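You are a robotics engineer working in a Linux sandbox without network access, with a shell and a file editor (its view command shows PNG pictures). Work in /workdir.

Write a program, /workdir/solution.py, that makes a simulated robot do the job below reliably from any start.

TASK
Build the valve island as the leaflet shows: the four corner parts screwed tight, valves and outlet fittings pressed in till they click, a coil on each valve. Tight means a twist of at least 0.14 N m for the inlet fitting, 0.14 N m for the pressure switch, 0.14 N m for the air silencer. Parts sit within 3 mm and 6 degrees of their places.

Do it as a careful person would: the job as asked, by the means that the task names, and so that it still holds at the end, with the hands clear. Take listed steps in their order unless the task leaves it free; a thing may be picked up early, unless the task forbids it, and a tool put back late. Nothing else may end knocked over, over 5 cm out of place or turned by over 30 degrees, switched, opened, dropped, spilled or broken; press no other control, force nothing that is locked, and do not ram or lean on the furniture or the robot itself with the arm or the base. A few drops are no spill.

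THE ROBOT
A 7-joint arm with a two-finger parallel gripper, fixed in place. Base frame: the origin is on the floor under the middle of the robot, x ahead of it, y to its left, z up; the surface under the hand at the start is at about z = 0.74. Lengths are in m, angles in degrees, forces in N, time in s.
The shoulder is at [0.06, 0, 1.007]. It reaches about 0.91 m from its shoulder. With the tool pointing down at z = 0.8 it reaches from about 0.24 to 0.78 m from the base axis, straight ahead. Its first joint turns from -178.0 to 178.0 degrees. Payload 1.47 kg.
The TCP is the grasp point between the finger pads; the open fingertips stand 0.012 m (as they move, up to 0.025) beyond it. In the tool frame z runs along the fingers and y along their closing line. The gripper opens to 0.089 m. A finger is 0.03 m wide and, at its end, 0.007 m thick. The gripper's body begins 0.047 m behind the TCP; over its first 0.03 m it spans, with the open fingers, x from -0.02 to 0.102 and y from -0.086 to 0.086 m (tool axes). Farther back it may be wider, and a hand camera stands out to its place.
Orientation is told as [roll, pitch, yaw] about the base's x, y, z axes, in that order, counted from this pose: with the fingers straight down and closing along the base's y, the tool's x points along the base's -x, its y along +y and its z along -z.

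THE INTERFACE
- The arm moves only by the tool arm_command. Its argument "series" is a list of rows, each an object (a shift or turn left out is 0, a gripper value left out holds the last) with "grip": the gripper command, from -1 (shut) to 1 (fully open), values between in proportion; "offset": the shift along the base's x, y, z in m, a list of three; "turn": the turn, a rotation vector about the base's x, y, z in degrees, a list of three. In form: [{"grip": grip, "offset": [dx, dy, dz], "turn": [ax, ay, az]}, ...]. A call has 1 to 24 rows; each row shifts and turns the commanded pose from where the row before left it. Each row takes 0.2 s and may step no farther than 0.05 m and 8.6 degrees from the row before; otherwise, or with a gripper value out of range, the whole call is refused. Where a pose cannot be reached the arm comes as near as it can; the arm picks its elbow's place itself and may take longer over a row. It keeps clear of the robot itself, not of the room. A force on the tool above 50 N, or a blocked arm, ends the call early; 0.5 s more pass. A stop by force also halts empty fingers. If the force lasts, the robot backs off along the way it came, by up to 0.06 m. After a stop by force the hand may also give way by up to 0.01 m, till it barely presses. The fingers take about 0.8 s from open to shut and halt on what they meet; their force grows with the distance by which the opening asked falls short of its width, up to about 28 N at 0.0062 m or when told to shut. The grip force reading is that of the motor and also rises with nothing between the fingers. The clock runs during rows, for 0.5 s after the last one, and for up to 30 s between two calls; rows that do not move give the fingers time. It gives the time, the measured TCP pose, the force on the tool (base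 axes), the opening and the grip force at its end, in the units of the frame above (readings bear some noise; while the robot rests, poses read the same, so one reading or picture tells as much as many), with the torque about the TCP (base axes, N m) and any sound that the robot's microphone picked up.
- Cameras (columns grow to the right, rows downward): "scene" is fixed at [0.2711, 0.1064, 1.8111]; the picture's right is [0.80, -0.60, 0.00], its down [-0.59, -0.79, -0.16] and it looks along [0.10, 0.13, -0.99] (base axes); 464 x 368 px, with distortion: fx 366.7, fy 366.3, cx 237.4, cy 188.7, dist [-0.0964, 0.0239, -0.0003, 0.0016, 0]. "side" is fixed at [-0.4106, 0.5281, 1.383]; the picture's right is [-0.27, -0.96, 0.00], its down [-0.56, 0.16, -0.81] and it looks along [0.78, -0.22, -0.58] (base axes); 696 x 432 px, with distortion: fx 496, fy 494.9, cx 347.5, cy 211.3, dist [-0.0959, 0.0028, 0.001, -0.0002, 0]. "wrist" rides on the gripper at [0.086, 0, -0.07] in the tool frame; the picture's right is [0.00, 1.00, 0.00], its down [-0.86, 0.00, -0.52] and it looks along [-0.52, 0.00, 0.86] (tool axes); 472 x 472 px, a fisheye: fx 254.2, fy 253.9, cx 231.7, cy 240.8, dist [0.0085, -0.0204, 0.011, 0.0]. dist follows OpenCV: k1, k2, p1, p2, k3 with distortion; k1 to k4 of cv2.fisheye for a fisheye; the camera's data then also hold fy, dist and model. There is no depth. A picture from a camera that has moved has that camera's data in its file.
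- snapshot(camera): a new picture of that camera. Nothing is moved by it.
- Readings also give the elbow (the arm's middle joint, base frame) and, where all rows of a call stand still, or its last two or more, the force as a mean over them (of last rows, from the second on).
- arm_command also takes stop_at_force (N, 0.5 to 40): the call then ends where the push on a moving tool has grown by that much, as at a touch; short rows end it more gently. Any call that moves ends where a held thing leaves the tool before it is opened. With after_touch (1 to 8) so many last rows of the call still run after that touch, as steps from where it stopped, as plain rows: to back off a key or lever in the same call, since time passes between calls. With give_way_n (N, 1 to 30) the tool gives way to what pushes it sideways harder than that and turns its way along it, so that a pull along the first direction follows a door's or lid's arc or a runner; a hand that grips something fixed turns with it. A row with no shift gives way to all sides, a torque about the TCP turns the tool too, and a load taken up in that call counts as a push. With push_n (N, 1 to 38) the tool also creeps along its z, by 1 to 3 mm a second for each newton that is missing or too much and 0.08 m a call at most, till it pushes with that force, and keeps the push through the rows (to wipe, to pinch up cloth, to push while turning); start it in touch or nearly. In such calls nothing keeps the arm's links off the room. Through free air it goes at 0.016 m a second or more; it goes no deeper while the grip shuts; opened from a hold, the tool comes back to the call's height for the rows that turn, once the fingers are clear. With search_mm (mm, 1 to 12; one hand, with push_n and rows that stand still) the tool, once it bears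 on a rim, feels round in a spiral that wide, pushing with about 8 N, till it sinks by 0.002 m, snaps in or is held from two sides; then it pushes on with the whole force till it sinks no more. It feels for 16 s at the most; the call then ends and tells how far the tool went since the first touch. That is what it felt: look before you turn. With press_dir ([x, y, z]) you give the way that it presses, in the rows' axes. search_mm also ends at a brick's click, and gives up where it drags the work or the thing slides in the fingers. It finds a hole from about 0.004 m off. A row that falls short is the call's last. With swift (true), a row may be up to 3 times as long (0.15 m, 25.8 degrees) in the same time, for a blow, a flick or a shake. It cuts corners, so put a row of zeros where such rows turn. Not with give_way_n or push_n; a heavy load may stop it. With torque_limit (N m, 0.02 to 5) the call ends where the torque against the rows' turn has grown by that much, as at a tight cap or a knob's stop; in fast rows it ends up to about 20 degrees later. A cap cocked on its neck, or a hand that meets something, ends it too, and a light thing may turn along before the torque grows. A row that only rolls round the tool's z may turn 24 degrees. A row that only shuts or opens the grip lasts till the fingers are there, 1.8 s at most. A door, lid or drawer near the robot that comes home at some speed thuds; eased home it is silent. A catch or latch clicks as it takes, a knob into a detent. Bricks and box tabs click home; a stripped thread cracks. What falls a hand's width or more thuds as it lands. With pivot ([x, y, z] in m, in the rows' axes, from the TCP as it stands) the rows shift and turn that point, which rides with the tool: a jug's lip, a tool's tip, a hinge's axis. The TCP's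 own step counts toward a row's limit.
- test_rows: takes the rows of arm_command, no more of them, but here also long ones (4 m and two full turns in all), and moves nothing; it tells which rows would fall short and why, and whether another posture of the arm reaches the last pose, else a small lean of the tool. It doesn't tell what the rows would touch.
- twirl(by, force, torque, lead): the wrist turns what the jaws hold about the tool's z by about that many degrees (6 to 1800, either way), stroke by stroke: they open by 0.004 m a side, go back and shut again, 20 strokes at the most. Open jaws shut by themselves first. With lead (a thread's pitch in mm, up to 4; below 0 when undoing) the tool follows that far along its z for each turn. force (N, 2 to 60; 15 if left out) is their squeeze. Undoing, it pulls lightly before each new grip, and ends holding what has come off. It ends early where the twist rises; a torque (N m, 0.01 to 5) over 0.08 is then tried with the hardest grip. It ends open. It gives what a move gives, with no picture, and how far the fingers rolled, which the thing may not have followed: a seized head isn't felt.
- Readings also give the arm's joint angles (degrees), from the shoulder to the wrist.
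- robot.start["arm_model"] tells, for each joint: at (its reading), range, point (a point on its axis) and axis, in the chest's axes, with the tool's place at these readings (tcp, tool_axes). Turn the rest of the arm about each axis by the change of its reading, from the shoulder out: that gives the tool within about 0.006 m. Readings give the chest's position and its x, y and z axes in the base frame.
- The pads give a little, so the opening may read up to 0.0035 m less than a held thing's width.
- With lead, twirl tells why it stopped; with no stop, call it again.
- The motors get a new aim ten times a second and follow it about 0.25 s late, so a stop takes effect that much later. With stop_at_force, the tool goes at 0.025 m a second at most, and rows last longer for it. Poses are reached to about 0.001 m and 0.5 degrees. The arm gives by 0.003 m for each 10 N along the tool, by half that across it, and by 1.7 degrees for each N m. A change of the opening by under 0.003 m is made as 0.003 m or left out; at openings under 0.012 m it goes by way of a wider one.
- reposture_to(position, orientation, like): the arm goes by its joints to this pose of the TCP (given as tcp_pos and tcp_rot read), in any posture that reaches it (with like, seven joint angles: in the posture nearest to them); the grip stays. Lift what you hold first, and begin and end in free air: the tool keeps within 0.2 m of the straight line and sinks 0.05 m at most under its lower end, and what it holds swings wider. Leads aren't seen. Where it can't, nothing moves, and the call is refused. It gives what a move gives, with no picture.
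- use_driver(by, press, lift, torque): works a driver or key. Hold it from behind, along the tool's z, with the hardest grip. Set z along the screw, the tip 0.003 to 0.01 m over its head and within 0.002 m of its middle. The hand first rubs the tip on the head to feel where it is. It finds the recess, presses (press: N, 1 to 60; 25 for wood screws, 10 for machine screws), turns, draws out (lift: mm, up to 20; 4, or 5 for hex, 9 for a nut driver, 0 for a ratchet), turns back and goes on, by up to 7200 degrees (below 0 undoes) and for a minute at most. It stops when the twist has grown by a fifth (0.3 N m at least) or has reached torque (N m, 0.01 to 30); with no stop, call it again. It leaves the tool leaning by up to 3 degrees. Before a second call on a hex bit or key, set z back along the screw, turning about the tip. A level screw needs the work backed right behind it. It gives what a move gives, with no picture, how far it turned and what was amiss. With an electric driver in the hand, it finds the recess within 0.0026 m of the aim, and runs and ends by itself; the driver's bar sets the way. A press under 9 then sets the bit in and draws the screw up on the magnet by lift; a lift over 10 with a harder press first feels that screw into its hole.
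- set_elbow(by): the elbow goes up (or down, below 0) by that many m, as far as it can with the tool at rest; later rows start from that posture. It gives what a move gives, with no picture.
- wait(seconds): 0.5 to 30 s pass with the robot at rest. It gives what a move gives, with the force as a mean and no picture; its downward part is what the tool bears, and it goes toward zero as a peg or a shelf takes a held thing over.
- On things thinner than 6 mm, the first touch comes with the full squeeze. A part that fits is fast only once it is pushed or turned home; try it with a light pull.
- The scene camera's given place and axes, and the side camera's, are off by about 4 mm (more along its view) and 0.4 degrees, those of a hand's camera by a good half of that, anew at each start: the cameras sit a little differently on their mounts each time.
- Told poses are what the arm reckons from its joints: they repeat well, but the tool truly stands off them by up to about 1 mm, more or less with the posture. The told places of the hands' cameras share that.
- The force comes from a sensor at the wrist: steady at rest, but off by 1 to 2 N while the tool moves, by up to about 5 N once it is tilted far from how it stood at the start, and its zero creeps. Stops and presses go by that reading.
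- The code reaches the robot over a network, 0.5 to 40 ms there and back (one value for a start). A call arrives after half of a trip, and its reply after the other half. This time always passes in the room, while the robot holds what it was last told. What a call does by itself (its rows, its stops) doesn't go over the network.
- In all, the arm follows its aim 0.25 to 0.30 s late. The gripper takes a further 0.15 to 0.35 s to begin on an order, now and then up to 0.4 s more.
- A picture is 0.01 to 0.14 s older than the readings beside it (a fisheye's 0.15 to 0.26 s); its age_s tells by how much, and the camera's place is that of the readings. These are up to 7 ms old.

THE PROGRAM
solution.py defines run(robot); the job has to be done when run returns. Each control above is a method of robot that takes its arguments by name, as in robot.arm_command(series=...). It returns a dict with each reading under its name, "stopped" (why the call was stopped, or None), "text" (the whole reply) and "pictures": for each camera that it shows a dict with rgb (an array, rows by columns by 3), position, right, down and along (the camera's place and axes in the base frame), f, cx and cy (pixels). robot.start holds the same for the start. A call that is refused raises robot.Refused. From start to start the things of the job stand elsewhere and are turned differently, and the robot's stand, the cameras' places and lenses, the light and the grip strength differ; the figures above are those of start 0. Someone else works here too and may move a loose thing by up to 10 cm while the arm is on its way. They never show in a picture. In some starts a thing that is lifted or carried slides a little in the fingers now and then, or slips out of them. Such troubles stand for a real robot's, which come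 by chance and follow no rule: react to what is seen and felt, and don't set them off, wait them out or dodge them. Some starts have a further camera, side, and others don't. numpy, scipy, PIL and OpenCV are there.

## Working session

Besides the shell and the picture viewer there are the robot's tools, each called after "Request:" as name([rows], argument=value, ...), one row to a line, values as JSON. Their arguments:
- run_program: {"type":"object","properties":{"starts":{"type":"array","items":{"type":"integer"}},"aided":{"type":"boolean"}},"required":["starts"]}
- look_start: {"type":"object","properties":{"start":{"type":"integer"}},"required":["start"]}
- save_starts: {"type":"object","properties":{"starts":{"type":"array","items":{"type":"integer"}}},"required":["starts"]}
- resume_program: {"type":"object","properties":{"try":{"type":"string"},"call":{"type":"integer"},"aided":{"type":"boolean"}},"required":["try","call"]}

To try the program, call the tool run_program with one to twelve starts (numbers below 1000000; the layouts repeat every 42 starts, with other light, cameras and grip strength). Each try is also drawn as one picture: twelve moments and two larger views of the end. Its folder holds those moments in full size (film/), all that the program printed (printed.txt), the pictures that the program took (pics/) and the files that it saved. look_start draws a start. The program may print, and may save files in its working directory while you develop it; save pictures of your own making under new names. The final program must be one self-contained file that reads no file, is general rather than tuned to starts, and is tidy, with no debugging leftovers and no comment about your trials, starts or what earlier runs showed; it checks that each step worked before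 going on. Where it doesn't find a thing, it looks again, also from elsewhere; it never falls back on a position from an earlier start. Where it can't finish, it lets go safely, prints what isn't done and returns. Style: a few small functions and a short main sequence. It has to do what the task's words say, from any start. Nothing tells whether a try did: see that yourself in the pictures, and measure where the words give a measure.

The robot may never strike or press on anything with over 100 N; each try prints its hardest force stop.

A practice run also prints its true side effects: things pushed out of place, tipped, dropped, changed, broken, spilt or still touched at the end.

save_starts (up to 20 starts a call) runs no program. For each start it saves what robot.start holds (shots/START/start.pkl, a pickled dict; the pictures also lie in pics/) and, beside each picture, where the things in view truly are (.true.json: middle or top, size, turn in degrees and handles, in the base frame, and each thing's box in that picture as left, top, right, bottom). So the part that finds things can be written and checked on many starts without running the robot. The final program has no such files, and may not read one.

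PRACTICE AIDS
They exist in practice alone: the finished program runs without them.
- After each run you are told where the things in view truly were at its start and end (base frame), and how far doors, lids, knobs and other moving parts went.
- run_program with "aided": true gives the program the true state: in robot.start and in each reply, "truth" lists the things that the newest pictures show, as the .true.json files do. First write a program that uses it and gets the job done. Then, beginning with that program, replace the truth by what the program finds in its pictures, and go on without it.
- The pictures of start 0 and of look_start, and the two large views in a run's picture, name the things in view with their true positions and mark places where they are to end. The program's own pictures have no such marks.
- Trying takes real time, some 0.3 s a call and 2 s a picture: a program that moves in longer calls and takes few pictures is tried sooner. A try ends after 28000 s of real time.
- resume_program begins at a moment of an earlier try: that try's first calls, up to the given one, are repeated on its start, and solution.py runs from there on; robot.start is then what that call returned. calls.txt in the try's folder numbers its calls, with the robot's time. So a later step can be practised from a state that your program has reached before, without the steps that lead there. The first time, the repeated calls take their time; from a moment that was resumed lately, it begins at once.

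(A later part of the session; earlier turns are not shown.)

```bash
cd /workdir && ls && cat show.sh && wc -l src/*.py && ./show.sh 017_start1 | head -150
```

```text
__pycache__
build.sh
cal.py
crop.py
dev.py
ed.py
geo.py
lst.py
main.py
mo.py
mont.py
pics
pp.sh
rec.py
runs
shim.py
shots
show.sh
solution.py
src
st.py
start0
t1.py
t2.py
t3.py
t4.py
t5.py
t6.py
tri.py
v
#!/bin/sh
# show.sh run_start [from [to]] : log lines between call numbers
awk -v a=${2:-0} -v b=${3:-999999} '{n=substr($1,2)+0} substr($0,1,1)!="[" || (n>=a && n<=b)' /workdir/runs/$1/log.txt | sed 's/  */ /g; s/\[ /[/g; s/ \]/]/g' | cut -c1-${W:-230}
  251 src/a_geo.py
  239 src/b_view.py
  237 src/c_find.py
  201 src/d_arm.py
  147 src/e_world.py
  188 src/f_plan.py
  333 src/g_job.py
 1596 total
[6 6] options [(1.13, [436.0, 1.0]), (0.77, [399.0, -19.0]), (0.15, [339.0, 24.0])]
[32 50] elbow 37 -12.9 [0. -0.2 -0.]
[38 56] survey 20 of 20 red valve [425, 139, 751] -0.00 q0.75; green valve [383, 159, 770] 0.77 q0.66; silencer [657, -354, 752] 0.00 q0.83; switch [648, -279, 752] -0.00 q0.87; white valve [512, 290, 773] 1.00 q0.45; coil [325, 4
[38 56] MOUNT ('silencer', -113, 40, -9)
[38 56] plan silencer [516. -324. 774.] up 1.0 cost 0.0 True 36 [-36. 560. 793. 98. 0. -0.] -> [-33. 535. 802. 173. 0. -0.]
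[40 91] elbow 21 -26.7 [-0.3 0.1 -0.5]
[44 93] seen silencer [515.6 -324. 747.] up 1.0 moved 0.6 keep True q [0.74 0.72] [0.52 0.61] [0.54 0.62]
[48 101] grip 21.5 for 21.1 short 0 F [-0.32 -0.26 0.33]
[49 101] held off [0.01 -0.39 -0.01]
[52 106] in hand 0.25 0.4 first [0. 0. 0.9] slid [-0.1 -0. -0.4] -3.0
[54 110] set down [-0.4 0. 0.] F [0. -0.4 0.4]
[57 116] plan silencer [506. -295. 783.] up 1.0 cost 0.01 True 36 [-33. 534. 801. 218. -0. 0.] -> [-33. 534. 801. 58. -0. 0.]
[61 136] seen silencer [505.7 -295.3 756.] up 1.0 moved 0.7 keep True q [0.62 0.71] [0.51 0.58] [0.51 0.58]
[65 144] grip 21.5 for 21.1 short 0 F [0.11 -0.38 0.08]
[66 144] held off [-0.1 -0.15 -0.14]
[69 151] in hand 0.31 0.46 first [-0. 0. 1.1] slid [-0. 0. -0.2] -2.1
[71 155] set down [0.8 0.2 0.3] F [-0.4 0. 0.1]
[74 160] plan silencer [507. -294. 783.] up 1.0 cost 0.01 True 35 [-33. 536. 802. 133. 0. 0.] -> [-33. 536. 802. 173. -0. -0.]
[78 182] seen silencer [506.1 -294.9 755.9] up 1.0 moved 1.2 keep True q [0.74 0.7] [0.52 0.55] [0.54 0.56]
[82 190] grip 21.5 for 21.1 short 0 F [0.18 -0.01 -0.03]
[83 190] held off [-0.09 -0.32 0.26]
[86 194] in hand 0.27 0.44 first [-0. 0. -0.1] slid [-0. -0. -0.3] -2.4
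[88 199] set down [0.4 0.1 -0.3] F [-0.2 0.3 -0.2]
[91 204] plan silencer [506. -295. 783.] up 1.0 cost 0.01 True 35 [-33. 536. 802. 174. -0. 0.] -> [-33. 535. 802. 173. -0. 0.]
[95 224] seen silencer [506. -294.4 756.] up 1.0 moved 0.4 keep True q [0.67 0.65] [0.53 0.57] [0.54 0.56]
[99 232] grip 21.5 for 21.1 short 0 F [0.35 0.59 -0.24]
[100 232] held off [0.17 -0.11 0.35]
[103 236] in hand 0.34 0.42 first [-0. -0. 0.5] slid [-0. -0. -0.1] -0.9
[105 240] set down [0.1 -0.4 -0.3] F [0.2 0. 0.2]
[108 245] plan silencer [506. -295. 783.] up 1.0 cost 0.01 True 36 [-34. 535. 801. 128. 0. 0.] -> [-33. 535. 801. 188. -0. -0.]
[112 265] seen silencer [505.8 -295.2 756.] up 1.0 moved 0.1 keep True q [0.74 0.72] [0.55 0.6] [0.54 0.59]
[116 273] grip 21.5 for 21.1 short 0 F [0.37 0.47 -0.05]
[117 273] held off [0.49 -0.22 0.56]
[120 278] in hand 0.28 0.37 first [-0. -0. 0.5] slid [-0. -0.1 -0.4] -1.6
[122 282] set down [-0.2 -0.4 0.1] F [0.2 0.3 0.3]
[125 287] plan silencer [506. -295. 783.] up 1.0 cost 0.01 True 36 [-34. 535. 801. 158. -0. 0.] -> [-33. 535. 801. 178. -0. -0.]
[129 308] seen silencer [505.2 -295.1 756.] up 1.0 moved 0.5 keep True q [0.69 0.71] [0.57 0.61] [0.55 0.59]
[133 317] grip 21.5 for 21.1 short 0 F [0.32 0.53 -0.16]
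[134 317] held off [0.81 0.32 0.35]
[137 320] in hand 0.28 0.38 first [-0. -0.1 0.1] slid [-0. -0. -0.3] -1.9
[139 325] set down [0.6 0.2 -0.3] F [0.6 0.2 0.1]
[142 330] plan silencer [506. -294. 783.] up 1.0 cost 0.01 True 36 [-33. 535. 801. 178. -0. 0.] -> [-33. 534. 801. 59. -0. 0.]
[146 354] seen silencer [505.9 -294.2 755.9] up 1.0 moved 0.4 keep True q [0.67 0.68] [0.62 0.61] [0.61 0.6]
[150 363] grip 21.5 for 21.1 short 0 F [0.27 0.12 -0.14]
[151 363] held off [0.18 0.51 0.16]
[154 369] in hand 0.26 0.4 first [-0. -0. 0.] slid [-0. -0. -0.2] -1.2
[156 373] set down [-0.3 0.2 -0.2] F [0.6 0.4 -0.2]
[159 378] plan silencer [506. -294. 783.] up 1.0 cost 0.01 True 36 [-33. 534. 802. 253. -0. 0.] -> [-33. 536. 802. 173. 0. -0.]
[164 404] seen silencer [506. -294.8 756.] up 1.0 moved 0.7 keep True q [0.74 0.69] [0.49 0.55] [0.48 0.54]
[168 412] grip 21.5 for 21.1 short 0 F [0.49 0.16 0.39]
[169 412] held off [0.76 0.43 -0.11]
[172 418] in hand 0.24 0.4 first [0. -0. 1.] slid [-0. -0. -0.3] -2.5
[174 422] set down [-0.6 -0.3 0.] F [0.5 0.4 0.1]
[177 426] plan silencer [505. -295. 783.] up 1.0 cost 0.01 True 36 [-33. 534. 801. 248. -0. 0.] -> [-33. 535. 801. 188. -0. -0.]
[181 449] seen silencer [505.4 -295.2 756.] up 1.0 moved 0.8 keep True q [0.74 0.74] [0.54 0.59] [0.57 0.62]
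[185 458] grip 21.5 for 21.1 short 0 F [0.68 0.19 0.23]
[186 458] held off [-0.25 -0.2 0.31]
[189 463] in hand 0.31 0.45 first [-0. 0. 0.7] slid [-0. 0. -0.1] -1.1
[191 466] set down [-0.2 -0.4 -0.2] F [0.5 0. 0.2]
[194 471] plan silencer [506. -295. 783.] up 1.0 cost 0.01 True 35 [-33. 534. 802. 173. 0. 0.] -> [-34. 535. 802. 294. -0. 1.]
[198 494] seen silencer [506.4 -295.6 756.] up 1.0 moved 1.2 keep True q [0.65 0.68] [0.54 0.59] [0.54 0.6]
[202 502] grip 21.5 for 21.1 short 0 F [0.37 0.04 -0.09]
[203 502] held off [0.43 0.27 0.67]
[206 508] in hand 0.27 0.35 first [-0. -0. 0.3] slid [-0. 0. -0.3] -2.0
[208 512] set down [0. -0.5 -0.4] F [0.9 0.2 0.2]
[211 517] plan silencer [506. -295. 783.] up 1.0 cost 0.01 True 36 [-33. 535. 801. 98. 0. 0.] -> [-33. 534. 801. 178. 0. -1.]
[216 543] seen silencer [505.7 -295.4 756.] up 1.0 moved 1.3 keep True q [0.73 0.72] [0.58 0.65] [0.58 0.65]
[220 551] grip 21.5 for 21.1 short 0 F [0.46 0.26 0.2]
[221 551] held off [0.56 -0.77 -0.27]
[224 556] in hand 0.35 0.45 first [0. 0.1 0.6] slid [-0. 0. -0.] -0.7
[226 560] set down [-0.3 0. -0.1] F [0.4 0.1 0.3]
[229 565] plan silencer [506. -295. 783.] up 1.0 cost 0.01 True 36 [-34. 534. 801. 148. -0. 0.] -> [-33. 535. 801. 188. 0. -0.]
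[233 587] seen silencer [505.5 -293.5 756.1] up 1.0 moved 1.2 keep True q [0.71 0.73] [0.52 0.55] [0.52 0.57]
[237 595] grip 21.5 for 21.1 short 0 F [0.37 0.32 0.22]
[238 595] held off [0.4 0.26 0.16]
[241 599] in hand 0.34 0.42 first [0. -0. 1.3] slid [-0. -0. -0.1] -0.2
[243 603] set down [-0.2 -0.6 0.3] F [0.5 0.4 0.]
[246 608] plan silencer [506. -295. 783.] up 1.0 cost 0.01 True 36 [-33. 534. 801. 128. -0. 0.] -> [-33. 534. 801. 188. -0. -1.]
[250 628] seen silencer [506.3 -295.3 756.] up 1.0 moved 1.7 keep True q [0.72 0.74] [0.57 0.6] [0.56 0.63]
[254 636] grip 21.2 for 21.1 short 0 F [0.73 0.05 0.07]
[255 636] held off [0.27 -0.16 0.19]
[258 641] in hand 0.31 0.51 first [-0. -0. 0.1] slid [-0. -0.1 -0.1] -1.9
[260 645] set down [0.2 0.4 -0.1] F [1. -0.1 -0.2]
[263 650] plan silencer [506. -294. 783.] up 1.0 cost 0.01 True 36 [-33. 534. 801. 263. -0. 0.] -> [-33. 535. 800. 183. 0. -1.]
[267 669] seen silencer [506.1 -294.6 756.] up 1.0 moved 1.1 keep True q [0.71 0.71] [0.59 0.63] [0.59 0.63]
[271 676] grip 21.5 for 21.0 short 0 F [0.72 0.13 -0.27]
[272 676] held off [0.32 0.21 -0.1]
[275 682] in hand 0.36 0.48 first [-0. -0. -0.2] slid [-0. -0. -0.2] -1.9
[277 685] set down [-0.1 -1. -0.5] F [0.9 0.3 -0.2]
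[280 690] TROUBLE no silencer could be stood up
[283 695] options [(1.16, [435.0, 2.0]), (0.27, [395.0, -22.0]), (0.15, [338.0, 25.0])]
[307 726] survey 20 of 20 red valve [426, 139, 751] 0.00 q0.76; green valve [381, 158, 769] 0.91 q0.68; silencer [658, -354, 752] 0.00 q0.88; switch [648, -279, 752] -0.00 q0.87; blue fitting [299, -384, 747] -0.00 q0.67; blue fit
[307 726] MOUNT ('silencer', -113, 40, -9)
[307 726] plan silencer [506. -296. 783.] up 1.0 cost 0.01 True 36 [-34. 535. 802. 83. 0. 0.] -> [-34. 535. 802. 174. 0. -0.]
[309 761] elbow 16 -30.8 [-0.3 -0. -0.7]
[313 764] seen silencer [506.2 -295.6 756.] up 1.0 moved 0.6 keep True q [0.73 0.71] [0.54 0.59] [0.54 0.6]
[317 772] grip 21.5 for 21.1 short 0 F [1.02 0.29 -0.29]
[318 772] held off [-0.44 -0.1 0.08]
[321 778] in hand 0.29 0.39 first [-0. -0. 1.1] slid [-0. -0.1 -0.2] -1.7
[323 782] set down [0.1 0.1 0.2] F [0.5 -0.2 0.]
[326 786] plan silencer [506. -295. 783.] up 1.0 cost 0.01 True 35 [-33. 534. 802. 293. -0. 0.] -> [-34. 535. 802. 174. -0. -0.]
[330 808] seen silencer [505.7 -294.5 756.] up 1.0 moved 0.7 keep True q [0.73 0.72] [0.56 0.59] [0.57 0.57]
[334 816] grip 21.5 for 21.1 short 0 F [0.81 -0.02 -0.41]
[335 816] held off [0.04 -0.09 -0.44]
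[338 822] in hand 0.43 0.48 first [-0. -0. 0.] slid [-0. -0.1 -0.1] -1.2
[340 826] set down [-0.2 -0.1 -0.] F [0.9 0. -0.3]
[343 831] plan silencer [505. -295. 783.] up 1.0 cost 0.01 True 36 [-33. 534. 801. 68. 0. 0.] -> [-33. 534. 801. 188. -0. -1.]
[347 851] seen silencer [505.3 -294.6 756.] up 1.0 moved 1.0 keep True q [0.73 0.73] [0.58 0.65] [0.59 0.62]
[351 860] grip 21.5 for 21.1 short 0 F [1.16 -0.61 0.03]
[352 860] held off [0.07 -0.27 -0.18]
[355 866] in hand 0.26 0.43 first [-0. 0. 0.7] slid [-0. -0. -0.1] -1.7
[357 870] set down [0.6 -0.2 -0.] F [0.6 0. -0.2]
[360 874] plan silencer [506. -295. 783.] up 1.0 cost 0.01 True 35 [-33. 534. 802. 114. 0. -0.] -> [-33. 533. 802. 173. 0. -1.]
[364 902] seen silencer [506.4 -294.6 756.] up 1.0 moved 0.9 keep True q [0.71 0.68] [0.49 0.58] [0.5 0.57]
[368 910] grip 21.5 for 21.1 short 0 F [0.72 0.02 0.37]
[369 910] held off [0.32 -0.54 -0.01]
[372 915] in hand 0.26 0.44 first [-0. 0. 0.6] slid [-0. 0. 0.] -1.1
[374 919] set down [-0.1 0. 0.1] F [0.7 0. 0.2]
[377 924] plan silencer [506. -295. 783.] up 1.0 cost 0.01 True 36 [-33. 535. 802. 54. 0. -0.] -> [-33. 533. 802. 173. 0. -1.]
[381 952] seen silencer [506.3 -294.9 756.] up 1.0 moved 1.0 keep True q [0.75 0.72] [0.6 0.65] [0.59 0.63]
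[385 960] grip 21.5 for 21.1 short 0 F [0.97 -0.15 0.16]
[386 960] held off [-0.44 -0.8 0.1]
[389 966] in hand 0.35 0.39 first [-0. 0.1 0.3] slid [-0. 0. -0.2] -1.1
[391 970] set down [-0.3 0.4 -0.4] F [0.6 -0.3 0.]
[394 974] plan silencer [505. -294. 783.] up 1.0 cost 0.01 True 36 [-34. 533. 801. 218. 0. 0.] -> [-34. 534. 801. 179. 0. -1.]
[398 998] seen silencer [505.1 -295. 756.] up 1.0 moved 1.3 keep True q [0.77 0.75] [0.52 0.55] [0.53 0.57]
[402 1006] grip 21.5 for 21.1 short 0 F [1. 0.05 -0.1]
[403 1006] held off [0.22 -0.24 0.26]
[406 1010] in hand 0.31 0.39 first [-0. -0. -0.1] slid [-0. -0. -0.1] -0.9
[408 1015] set down [-0. -0.2 -0.1] F [0.9 0.1 0.]
[411 1019] plan silencer [505. -295. 783.] up 1.0 cost 0.01 True 36 [-33. 535. 801. 268. -0. -0.] -> [-33. 535. 801. 188. -0. -1.]
[415 1042] seen silencer [505.6 -295.9 756.] up 1.0 moved 1.2 keep True q [0.73 0.77] [0.62 0.66] [0.61 0.65]
[419 1050] grip 21.5 for 21.1 short 0 F [0.65 0.04 -0.22]
[420 1050] held off [0.51 0.18 -0.05]
[423 1055] in hand 0.26 0.42 first [0. 0.1 0.6] slid [-0. 0.1 -0.1] -1.3
[425 1059] set down [0.5 -0. -0.1] F [0.9 0.1 -0.2]
[428 1064] plan silencer [506. -295. 783.] up 1.0 cost 0.01 True 36 [-34. 535. 802. 294. -0. 0.] -> [-33. 533. 802. 173. -0. -1.]
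[432 1085] seen silencer [506.4 -295.7 756.1] up 1.0 moved 1.3 keep True q [0.71 0.76] [0.58 0.6] [0.57 0.58]
[436 1093] grip 21.5 for 21.1 short 0 F [0.52 -0.26 0.07]
[437 1093] held off [0.11 0.56 0.27]
[440 1099] in hand 0.33 0.43 first [-0. 0. 0.6] slid [-0. 0. -0.1] -1.1
[442 1103] set down [0.3 -0.7 -0.] F [0.6 -0.2 -0.1]
[445 1108] plan silencer [506. -296. 783.] up 1.0 cost 0.01 True 36 [-34. 536. 801. 189. 0. 0.] -> [-34. 534. 801. 69. -0. 1.]
[449 1122] seen silencer [506.6 -296.5 756.] up 0.999 moved 1.6 keep True q [0.7 0.69] [0.58 0.61] [0.31 0.32]
[453 1130] grip 21.5 for 21.1 short 0 F [0.67 0.03 -0.05]
[454 1130] held off [0.55 -0.12 -0.18]
[457 1136] in hand 0.21 0.41 first [-0. -0. 0.7] slid [-0.1 -0.1 -0.5] -2.6
[459 1140] set down [0.2 0.1 0.2] F [0.7 -0.4 -0.2]
[462 1145] plan silencer [506. -295. 783.] up 1.0 cost 0.01 True 36 [-33. 534. 801. 144. 0. -0.] -> [-34. 535. 800. 183. 0. -1.]
[466 1163] seen silencer [506. -293.8 756.] up 0.999 moved 1.5 keep True q [0.75 0.73] [0.53 0.6] [0.53 0.6]
```

```bash
cd /workdir && cat src/a_geo.py src/f_plan.py
```

```text
"""Builds the valve island from wrist-camera pictures. Lengths are in mm, angles in degrees."""
from collections import namedtuple
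from contextlib import suppress
from functools import cached_property, lru_cache

import cv2
import numpy as np
from scipy.ndimage import map_coordinates
from scipy.spatial.transform import Rotation

def log(*a): pass  #DEV
# ---------------------------------------------------------------- geometry

X, Y, Z = np.eye(3)
FINGERS_DOWN = np.diag([-1.0, 1.0, -1.0])


def unit(v):
    return v / (np.linalg.norm(v, axis=-1, keepdims=True) + 1e-12)


def turn(vector):
    """Rotation matrices from rotation vectors in degrees."""
    vector = np.asarray(vector, float)
    flat = Rotation.from_rotvec(vector.reshape(-1, 3), degrees=True).as_matrix()
    return flat.reshape(vector.shape + (3,))


def about(axis, angle):
    return turn(np.multiply.outer(angle, axis))


def swing(a, b):
    """The shortest rotation that takes direction a to direction b."""
    axis = np.cross(a, b) + 1e-9 * np.cross(a, [0.6, 0.8, 0])
    angle = np.degrees(np.arccos(np.clip(np.sum(a * b, -1, keepdims=True), -1, 1)))
    return turn(axis / (np.linalg.norm(axis, axis=-1, keepdims=True) + 1e-30) * angle)


def pose(p=(0, 0, 0), R=np.eye(3)):
    p = np.asarray(p, float)
    T = np.zeros(np.broadcast_shapes(p.shape[:-1], R.shape[:-2]) + (4, 4))
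    T[..., :3, :3], T[..., :3, 3], T[..., 3, 3] = R, p, 1
    return T


def apply(T, points):
    if T.ndim == 3 and points.ndim == 2:
        rows = T[:, :3].reshape(-1, 4).astype(np.float32) @ np.c_[points, np.ones(len(points))].T.astype(np.float32)
        return rows.reshape(len(T), 3, len(points)).swapaxes(1, 2)
    return points @ np.swapaxes(T[..., :3, :3], -1, -2) + T[..., None, :3, 3]


def spot(T, point):
    return T[..., :3, :3] @ np.asarray(point, float) + T[..., :3, 3]


def grid(*axes):
    return np.stack(np.meshgrid(*axes, indexing="ij"), -1).reshape(-1, len(axes)).astype(float)


def spread(half, step):
    """Evenly spaced values that fill the range from -half to half."""
    n = max(1, round(2 * half / step))
    return ((np.arange(n) + 0.5) / n * 2 - 1) * half


def directions(n):
    z, angle = spread(1, 2 / n), np.arange(n) * 2.39996
    return np.c_[np.sqrt(1 - z * z) * np.cos(angle), np.sqrt(1 - z * z) * np.sin(angle), z]


# ---------------------------------------------------------------- shapes

# Colours as fractions of a tray's white, then how widely their brightness and their hue vary.
COLOURS = {
    "table": (0.55, 0.585, 0.575, 0.26, 0.025), "white": (0.92, 0.92, 0.92, 0.18, 0.025), "plate": (0.85, 0.85, 0.88, 0.25, 0.03),
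    "steel": (0.68, 0.67, 0.64, 0.5, 0.04), "shade": (0.54, 0.53, 0.5, 0.2, 0.03), "black": (0.25, 0.25, 0.25, 0.4, 0.05), "orange": (0.9, 0.48, 0.25, 0.25, 0.07),
    "blue": (0.26, 0.39, 0.7, 0.3, 0.07), "green": (0.27, 0.5, 0.3, 0.3, 0.06), "red": (0.72, 0.26, 0.24, 0.3, 0.06),
    "teal": (0.21, 0.5, 0.53, 0.3, 0.06), "purple": (0.48, 0.35, 0.63, 0.3, 0.05), "yellow": (0.93, 0.79, 0.28, 0.2, 0.08),
    "brass": (0.55, 0.42, 0.15, 0.35, 0.07), "bronze": (0.59, 0.49, 0.38, 0.35, 0.04), "copper": (0.56, 0.35, 0.19, 0.4, 0.07),
    "hand": (0.08, 0.08, 0.08, 0.4, 0.1),
}
NAMES = list(COLOURS)
NEUTRAL = _, WHITE, PLATE, STEEL, SHADE = list(range(5))
PALETTE, SHADING = np.hsplit(np.array(list(COLOURS.values())), [3])
SIGHTS = directions(300)


class Shape:
    """Rods and blocks along z. A piece is (colour, z0, z1, radius or half sides[, x, y])."""

    def __init__(self, *pieces, step=2.0):
        self.pieces = pieces = [(*piece, 0, 0)[:6] for piece in pieces]
        self.step = step
        self.colour = np.array([NAMES.index(p[0]) for p in pieces])
        self.round = np.array([np.isscalar(p[3]) for p in pieces])
        self.centre = np.array([(x, y, (z0 + z1) / 2) for _, z0, z1, _, x, y in pieces], float)
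        self.half = np.array([(*np.broadcast_to(size, 2), (z1 - z0) / 2) for _, z0, z1, size, _, _ in pieces], float)

    def __getstate__(self): return {k: v for k, v in self.__dict__.items() if k not in ("skin", "hull")}  #DEV
    def plus(self, other, at):
        """This shape with another one standing at a point of it."""
        moved = [(colour, z0 + at[2], z1 + at[2], size, x + at[0], y + at[1]) for colour, z0, z1, size, x, y in other.pieces]
        return Shape(*self.pieces, *moved, step=self.step)

    @cached_property
    def middle(self):
        volumes = self.half.prod(1)
        return volumes @ self.centre / volumes.sum()

    def rim(self, k, step):
        """Points and outward normals round the cross-section of a piece."""
        a, b, _ = self.half[k]
        if self.round[k]:
            normals = about(Z, spread(180, min(24, np.degrees(step / a)))) @ X
            return a * normals, normals
        ends, sides = grid(spread(a, step), [-b, b], [0]), grid([-a, a], spread(b, step), [0])
        return np.vstack([ends, sides]), np.vstack([np.sign(ends) * Y, np.sign(sides) * X])

    @cached_property
    def hull(self):
        """Points all over the outside, for collision checks."""
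        found = []
        for k, (centre, (a, b, c)) in enumerate(zip(self.centre, self.half)):
            step = max(self.step, min(a, b, c) / 1.5)
            rim, heights = self.rim(k, step)[0], np.linspace(-c, c, int(2 * c / step) + 2)
            if not self.round[k]:
                rim = np.vstack([rim, grid([-a, a], [-b, b], [0])])
            found += [centre + rim + z * Z for z in heights] + [centre + rim / 2 + z * Z for z in (-c, c)]
        return np.vstack(found)

    @cached_property
    def skin(self):
        """For each of the SIGHTS: evenly spread points that show from there, their colours and the area of each."""
        middle, thing = (self.hull.min(0) + self.hull.max(0)) / 2, Thing("", np.eye(4), self)
        radius, n = np.linalg.norm(self.hull - middle, axis=1).max(), np.arange(1500)
        disc = radius * np.sqrt(n / len(n))[:, None] * np.c_[np.cos(2.39996 * n), np.sin(2.39996 * n), 0 * n]
        points, colours, areas = [], [], []
        for sight in SIGHTS:
            eye = middle + 250 * sight
            rays = middle + disc @ swing(Z, sight).T - eye
            depth, piece, colour = cast([thing], eye, rays)
            hits = np.flatnonzero(piece >= 0)
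            chosen = hits[np.argsort(colour[hits], kind="stable")][np.linspace(0, len(hits) - 1, 120).astype(int)]
            points.append(eye + rays[chosen] * depth[chosen, None])
            colours.append(colour[chosen])
            areas.append(np.pi * radius ** 2 * len(hits) / len(n) / len(chosen))
        return np.array(points), np.array(colours), np.array(areas)

    def lit(self, T, points, colour):
        """The colours of points on the shape at pose T: a white block is in shade except where it faces up."""
        if SHADE not in self.colour:
            return colour
        block = (self.colour == SHADE).argmax()
        normals = np.trunc((points - self.centre[block]) / self.half[block] * 1.001)
        return np.where((colour == SHADE) & (np.sum(normals * T[..., None, 2, :3], -1) > 0.5), WHITE, colour)

    def edges(self, eye):
        """Points, tangents and piece numbers of all lines that may show as edges from the eye."""
        found = []
        for k, (centre, (a, b, c)) in enumerate(zip(self.centre, self.half)):
            points, normals = self.rim(k, self.step)
            found += [(centre + points + z * Z, np.cross(Z, normals), k) for z in ([c] if c < 0.5 else [-c, c])]
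            if c >= 1:
                ray = eye - centre
                angle = np.arctan2(ray[1], ray[0]) + np.arccos(min(1, a / (np.hypot(*ray[:2]) + 1e-9))) * np.array([-1, 1])
                corners = a * np.c_[np.cos(angle), np.sin(angle), [0, 0]] if self.round[k] else grid([-a, a], [-b, b], [0])
                points = (corners[:, None] + np.outer(spread(c, self.step), Z)).reshape(-1, 3)
                found.append((centre + points, 0 * points + Z, k))
        return (np.vstack([f[0] for f in found]), np.vstack([f[1] for f in found]),
                np.concatenate([np.full(len(f[0]), f[2]) for f in found]))


class Thing:
    def __init__(self, kind, T, shape=None):
        self.kind, self.T, self.shape = kind, T, shape or SHAPES[kind]
        self.family = kind.split(" ")[-1]

    @property
    def middle(self):
        return spot(self.T, self.shape.middle)


def cast(things, eye, rays):
    """Follows rays to the first piece they meet: gives distance (in ray lengths), piece number and colour."""
    R = np.concatenate([np.repeat(t.T[None, :3, :3], len(t.shape.half), 0) for t in things])
    centre = np.concatenate([apply(t.T, t.shape.centre) for t in things]) - eye
    half, rod, colour = (np.concatenate([getattr(t.shape, name) for t in things]) for name in ("half", "round", "colour"))
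    middle = unit(rays.mean(0))
    cone = np.arccos(np.clip(unit(rays) @ middle, -1, 1)).max()
    size = np.linalg.norm(half, axis=1) / np.linalg.norm(centre, axis=1)
    near = np.flatnonzero((np.arccos(np.clip(unit(centre) @ middle, -1, 1)) < cone + np.arcsin(np.minimum(size, 1))) | (size > 1))
    near = np.union1d(near, [0])
    o, d, half = -(centre[near, None] @ R[near]), rays @ R[near] + 1e-9, half[near, None]
    enter, leave = -o / d - np.abs(half / d), -o / d + np.abs(half / d)
    a, b = d[..., 0] ** 2 + d[..., 1] ** 2, o[..., 0] * d[..., 0] + o[..., 1] * d[..., 1]
    square = b * b - a * (o[..., 0] ** 2 + o[..., 1] ** 2 - half[..., 0] ** 2)
    root = np.sign(square) * np.sqrt(np.abs(square))
    enter = np.maximum(enter[..., 2], np.where(rod[near, None], (-b - root) / a, enter[..., :2].max(-1)))
    leave = np.minimum(leave[..., 2], np.where(rod[near, None], (-b + root) / a, leave[..., :2].min(-1)))
    depth = np.where((enter < leave) & (enter > 0), enter, np.inf)
    first, depth = near[depth.argmin(0)], depth.min(0)
    return depth, np.where(depth < np.inf, first, -1), np.where(depth < np.inf, colour[first], 0)


def fitting(colour):
    return Shape(("steel", 0, 9, 5), ("steel", 9, 14, 7), (colour, 14, 29.3, 7))


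def valve(colour):
    return Shape(("black", 0, 9, 3.5, 0, 12), ("black", 0, 9, 5, 0, -12), ("black", 9, 15.5, (11, 27)),
                 (colour, 15.5, 42.5, (11, 27)), ("steel", 42.5, 69, 4, 0, 12), ("yellow", 42.5, 43.4, 3, 0, -15), step=2.5)


STATIONS = (-63, -21, 21, 63)
RINGS = [(colour, x, y) for colour, y in (("orange", 52), ("blue", -52)) for x in STATIONS]
SHAPES = {
    "silencer": Shape(("brass", 0, 9, 5), ("brass", 9, 17, 11.8), ("bronze", 17, 33, 10.6), ("bronze", 33, 49, 10.1)),
    "inlet": Shape(("steel", 0, 9, 5), ("steel", 9, 27, 12), ("steel", 27, 34.3, 10.8), ("purple", 34.3, 38.5, 10.4)),
    "switch": Shape(("steel", 0, 9, 5), ("steel", 9, 20, 12), ("teal", 20, 52, 12)),
    "orange fitting": fitting("orange"), "blue fitting": fitting("blue"),
    "green valve": valve("green"), "white valve": valve("shade"), "red valve": valve("red"),
    "coil": Shape(("black", 0, 8.7, 11.2), ("copper", 8.7, 13.3, 11.2), ("black", 13.3, 22, 11.2)),
    "manifold": Shape(("plate", -27, 0, (135, 68)), *[(colour, 0, 0.02, 9.6, x, y) for colour, x, y in RINGS],
                      *[("plate", 0, 0.04, 7.8, x, y) for _, x, y in RINGS], step=8),
    "tray": Shape(("white", -16, 0, (130, 140)), step=10),
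    "leaflet": Shape(("white", -3, 0, (210, 148.5), 0, 148.5), step=10),
}
TABLE = 740.0
RESTING = {"manifold": pose([0, 0, TABLE + 27]), "tray": pose([0, 0, TABLE + 16]),
           "leaflet": pose([0, 0, TABLE + 4], about(X, 60))}


def fingertip(width):
    """How far the fingertips stand beyond the TCP."""
    return np.sqrt(55.0 ** 2 - (width / 2 - 8.9) ** 2) - 30


@lru_cache(None)
def hand(width, whole=True):
    """The fingers in tool axes; the whole hand also has the gripper's body and the camera."""
    tip, inner = fingertip(width), width / 2
    finger = [(tip - 40, tip, 15.3, 0, 7), (tip - 40, tip - 11, 9, 7, 13), (tip - 47, tip - 34, 16, 0, 22),
              (tip - 57, tip - 47, 18, -4, 38), (-70, tip - 57, 18, -inner, min(53, 88 - inner))]
    fingers = [("hand", z0, z1, (half, (y1 - y0) / 2), 0, side * (inner + (y0 + y1) / 2))
               for z0, z1, half, y0, y1 in finger for side in (-1, 1)]
    body = [("hand", -100, -47, (31, 55), 5, 0), ("hand", -150, -100, (42, 57)), ("hand", -250, -150, 52),
            ("hand", -120, -73, (19, 25), -43, 0), ("hand", -125, -75, (22, 10), 52, 0), ("hand", -90, -46, (21, 20), 86, 0)]
    return Shape(*fingers, *(body if whole else []), step=3)



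# ---------------------------------------------------------------- planning grasps

# By family: the stretch of a part that takes the pads, and how far down it the fingertips reach for mounting.
GRIP_ZONE = {"fitting": (10, 29), "coil": (0, 22), "silencer": (19, 48), "switch": (21, 51), "inlet": (10, 38), "valve": (14, 42)}
TIP_LEVEL = {"fitting": 15, "coil": 6, "silencer": 24, "switch": 28, "inlet": 28, "valve": 26}

# T is the tool's pose in the part's frame; a square grasp meets two faces flat, so the part keeps its pose in the jaws.
Grasp = namedtuple("Grasp", "cost T width opening square")


def backed_off(T, distance):
    """Tool poses moved away from the table, square to the closing line."""
    line = T[..., :3, 1]
    return pose(unit(Z - line * line[..., 2:]) * distance) @ T


def reachable(cell, poses, relief):
    """The arm's strain at tool poses and on the way to them; infinite where it cannot go."""
    _, strain, wrist = cell.arm.kinematics.solve(np.vstack([poses, backed_off(poses, 50)]))
    return np.where(relief.gap(wrist) > 0, strain, np.inf).reshape(2, -1).max(0)


def faces(part, line, square):
    """The points of a part (in its frame) that jaws closing along a line would meet, on either side."""
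    low, high = GRIP_ZONE[part.family] if square or part.family == "valve" else (0, 99)
    hull = part.shape.hull[(part.shape.hull[:, 2] >= low) & (part.shape.hull[:, 2] <= high)]
    along = hull @ line
    return hull[along < along.min() + 1.2], hull[along > along.max() - 1.2]


def closing_lines(part):
    """Lines in the part's frame along which the jaws may close, each with whether that makes a square grasp."""
    up = part.T[2, :3]
    if part.family == "valve":
        square = sorted((line for line in (X, Y) if abs(line @ up) < 0.75), key=lambda line: abs(line @ up))
    elif abs(up[2]) > 0.96:
        return [(line, True) for line in about(Z, np.arange(0, 180, 15)) @ X]
    else:
        square = about(Z, [0, -14, 14]) @ unit(np.cross(up, Z))
    level = about(up, np.arange(0, 180, 15)) @ unit(square[0] - up * (square[0] @ up))
    return [(line, True) for line in square] + [(line, False) for line in level if np.abs(square @ line[:, None]).max() < 0.98]


def grasps_along(part, line, square, play, relief):
    """Grasps that close along one line, open by play on either side and stay clear of the relief."""
    sides, tight = faces(part, line, square), 0.4 * (play < 5)
    middle, width = (sides[0].mean(0) + sides[1].mean(0)) / 2, (sides[1] @ line).max() - (sides[0] @ line).min()
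    opening, tip = 2 * (np.abs((part.shape.hull - middle) @ line).max() + play), fingertip(round(width))
    if opening > OPEN:
        return []
    y = part.T[:3, :3] @ line
    z = unit(y * y[2] - Z)
    flip, tilt, slide = grid([0, 180], np.arange(-60, 61, 5 if square else 20), np.arange(-21, 22, 3)).T
    R = np.c_[np.cross(y, z), y, z] @ about(Z, flip) @ about(Y, tilt)
    T = pose(spot(part.T, middle) - R[:, :, 0] * slide[:, None] - R[:, :, 2] * (tip - 12), R)
    swept = np.vstack([hand(round(opening)).hull, hand(round(width), False).hull[::3]])
    T = backed_off(T, np.maximum(0, 1.5 - relief.gap(apply(T, swept)))[:, None] / -z[2])
    held = np.linalg.inv(T) @ part.T
    contacts = [apply(held, side) for side in sides]
    hold = np.min([np.clip(np.minimum(15 - np.abs(c[..., 0]), tip - c[..., 2]) / 3, 0, 1).mean(1) for c in contacts], 0)
    good = np.flatnonzero((hold > 0.2) & (apply(held, part.shape.hull)[..., 2].min(1) > tip - 56))
    for back in (0, 15, 35) if abs(y[2]) > 0.1 else ():
        good = good[relief.gap(apply(backed_off(T[good], back), swept)) > 1]
    cost = tight + 2 * (0.7 - hold).clip(0) + np.abs(slide) / 80 + np.abs(tilt) / 150 + abs(y[2]) + 0.5 * (not square)
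    return [Grasp(cost[k], np.linalg.inv(held[k]), width, opening, square) for k in good]


def grasps(cell, part, only_square=False):
    """Ways to take a part from above as it lies, best first."""
    margins = [(6, cell.relief(3, part)), (3, cell.relief(1, part))]
    return feasible(cell, part, [grasp for line, square in closing_lines(part) if square or not only_square
                                 for margin in margins for grasp in grasps_along(part, line, square, *margin)])


def feasible(cell, part, found):
    """The grasps that the arm can reach, best first; those like one that has failed come late."""
    if not found:
        return []
    tools, marks = part.T @ np.array([grasp.T for grasp in found]), np.array([[0, 0, 25], [0, 30, 0], [30, 0, 0]])
    costs = reachable(cell, tools, cell.relief(3))
    for T in cell.failed:
        costs += 1.5 * (np.linalg.norm(apply(tools, marks) - apply(T, marks), axis=2).max(1) < 10)
    return sorted((g._replace(cost=g.cost + c) for g, c in zip(found, costs) if c < np.inf), key=lambda grasp: grasp.cost)


def mounting_grasps(cell, part):
    """Grasps along an upright part's axis, best first."""
    lines = [X] if part.family == "valve" else about(Z, np.arange(0, 180, 15)) @ X
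    width = np.ptp(part.shape.hull[part.shape.hull[:, 2] > TIP_LEVEL[part.family], 0])
    found = []
    for play, relief, extra in ((6, cell.relief(3, part), 0), (3, cell.relief(1, part), 0.4)):
        for y in np.vstack([lines, np.negative(lines)]):
            T = pose(Z * (TIP_LEVEL[part.family] + fingertip(round(width))), np.c_[np.cross(y, -Z), y, -Z])
            lift = max(0, 2 - relief.gap(apply(part.T @ T, hand(round(width + 2 * play)).hull)))
            if lift < 6:
                found.append(Grasp(extra + lift / 10, pose(lift * Z) @ T, width, width + 2 * play, True))
    return feasible(cell, part, found)


def free_spots(cell, part):
    """Places on the trays, between their rows of holes, where a part can be set down; best first, with their costs."""
    spots = np.vstack([apply(tray.T, grid([-60, 0, 60], np.arange(-100, 101, 40), [0])) for tray in cell.trays])
    others = np.array([other.middle for other in cell.parts if other is not part] + [cell.manifold.middle])
    room = np.linalg.norm((spots[:, None] - others)[..., :2], axis=2).min(1)
    radius = np.linalg.norm((spots - AXIS)[:, :2], axis=1)
    cost = (np.abs(radius - 480) - 60).clip(0) / 150 + (80 - room).clip(0) / 40 + np.linalg.norm(spots - part.middle, axis=1) / 800
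    best = [k for k in np.argsort(cost) if room[k] > 40][:8]
    return spots[best], cost[best]


def set_down_poses(cell, part, grasp, attitude):
    """Poses in which the part, so grasped, can be set down in an attitude (a rotation, free to yaw); best first."""
    spots, costs = free_spots(cell, part)
    k, yaw = grid(np.arange(len(spots)), np.arange(0, 360, 20)).T
    R = about(Z, yaw) @ attitude
    poses = pose(spots[k.astype(int)] - R @ part.shape.middle * [1, 1, 0] - Z * (part.shape.hull @ attitude[2]).min(), R)
    relief, tools = cell.relief(3, part), poses @ grasp.T
    clear = np.flatnonzero(relief.gap(apply(tools, hand(round(grasp.opening)).hull[::2])) > 1)
    cost = costs[k.astype(int)][clear] + (reachable(cell, tools[clear], relief) if len(clear) else 0)
    return [(c, T) for c, T in sorted(zip(cost, poses[clear]), key=lambda pair: pair[0]) if c < np.inf]


def best_move(cell, part, options, attitude_for, most=12):
    """The cheapest of the grasps that lets the part be set down in the attitude that goes with it, and where."""
    ranked, moves = [], []
    for grasp in options:
        attitude = attitude_for(grasp)
        room = (apply(grasp.T, hand(round(grasp.opening)).hull) @ attitude[2]).min() - (part.shape.hull @ attitude[2]).min()
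        lean = np.degrees(np.arccos(np.clip(-attitude[2] @ grasp.T[:3, 2], -1, 1)))
        if room > 1.2 and lean < 73:
            ranked.append((grasp.cost + max(0, 4 - room) / 8 + max(0, lean - 55) / 40, grasp, attitude))
    for cost, grasp, attitude in sorted(ranked, key=lambda entry: entry[0])[:most]:
        places = set_down_poses(cell, part, grasp, attitude)
        moves += [(cost + places[0][0], grasp, places)] if places else []
    return min(moves, key=lambda move: move[0], default=(np.inf, None, None))[1:]


def plan_standing_up(cell, part, options):
    """A grasp and a pose that stand the part upright on a tray; the grasp is None if there is none."""
    upward = np.array([Z, -Z]) if part.family == "coil" else [Z]
    grasp, places = best_move(cell, part, [g for g in options if g.square], lambda g: swing(min(upward, key=lambda up: up @ g.T[:3, 2]), Z))
    return grasp, places and places[0][1]


def plan_laying_down(cell, part, options):
    """A grasp and a pose that lay the part on a tray so that it can be stood up next."""
    def lying(grasp):
        if part.T[2, 2] > -0.8:
            return at_rest(part, cell.ground())[:3, :3]
        across = np.cross(grasp.T[:3, 1], Z)
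        return swing(-unit(across) * np.sign(across @ grasp.T[:3, 2] + 1e-6), Z)

    grasp, places = best_move(cell, part, options, lying, most=4)
    start = part.T
    try:
        for _, T in (places or [])[:18]:
            part.T = T
            if plan_standing_up(cell, part, grasps(cell, part, True))[0]:
                return grasp, T
    finally:
        part.T = start
    return None, None


def plan_move(cell, part, seat=None):
    """A grasp, and the pose in which to set the part down unless it can go straight to its seat; no grasp if stuck."""
    if seat is not None and part.T[2, 2] > 0.995:
        for grasp in mounting_grasps(cell, part):
            if seat_poses(cell, part, grasp, seat):
                return grasp, None
    options = grasps(cell, part)
    grasp, T = plan_standing_up(cell, part, options)
    return (grasp, T) if grasp else plan_laying_down(cell, part, options)


def seat_poses(cell, part, grasp, seat):
    """Poses of the part in its seat (in the manifold's frame) that leave room for the hand, best first."""
    yaws = np.arange(0, 360, 15) if part.family != "valve" else np.zeros(1)
    poses, relief = seat @ pose(R=about(Z, yaws)), cell.relief(1, part)
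    tools = cell.manifold.T @ poses @ grasp.T
    strain = reachable(cell, tools, relief)
    for play, extra in ((2.5, np.inf), (4.5, 0.5), (6.5, 0.3)):
        strain += np.where(relief.gap(apply(tools, hand(round(grasp.width + 2 * play)).hull)) > 2, 0, extra)
    lens = spot(np.linalg.inv(cell.manifold.T) @ tools, MOUNT[:3, 3])
    cost = strain + np.linalg.norm(lens[:, :2], axis=1) / 400
    return [poses[k] for k in np.argsort(cost) if cost[k] < np.inf]
```

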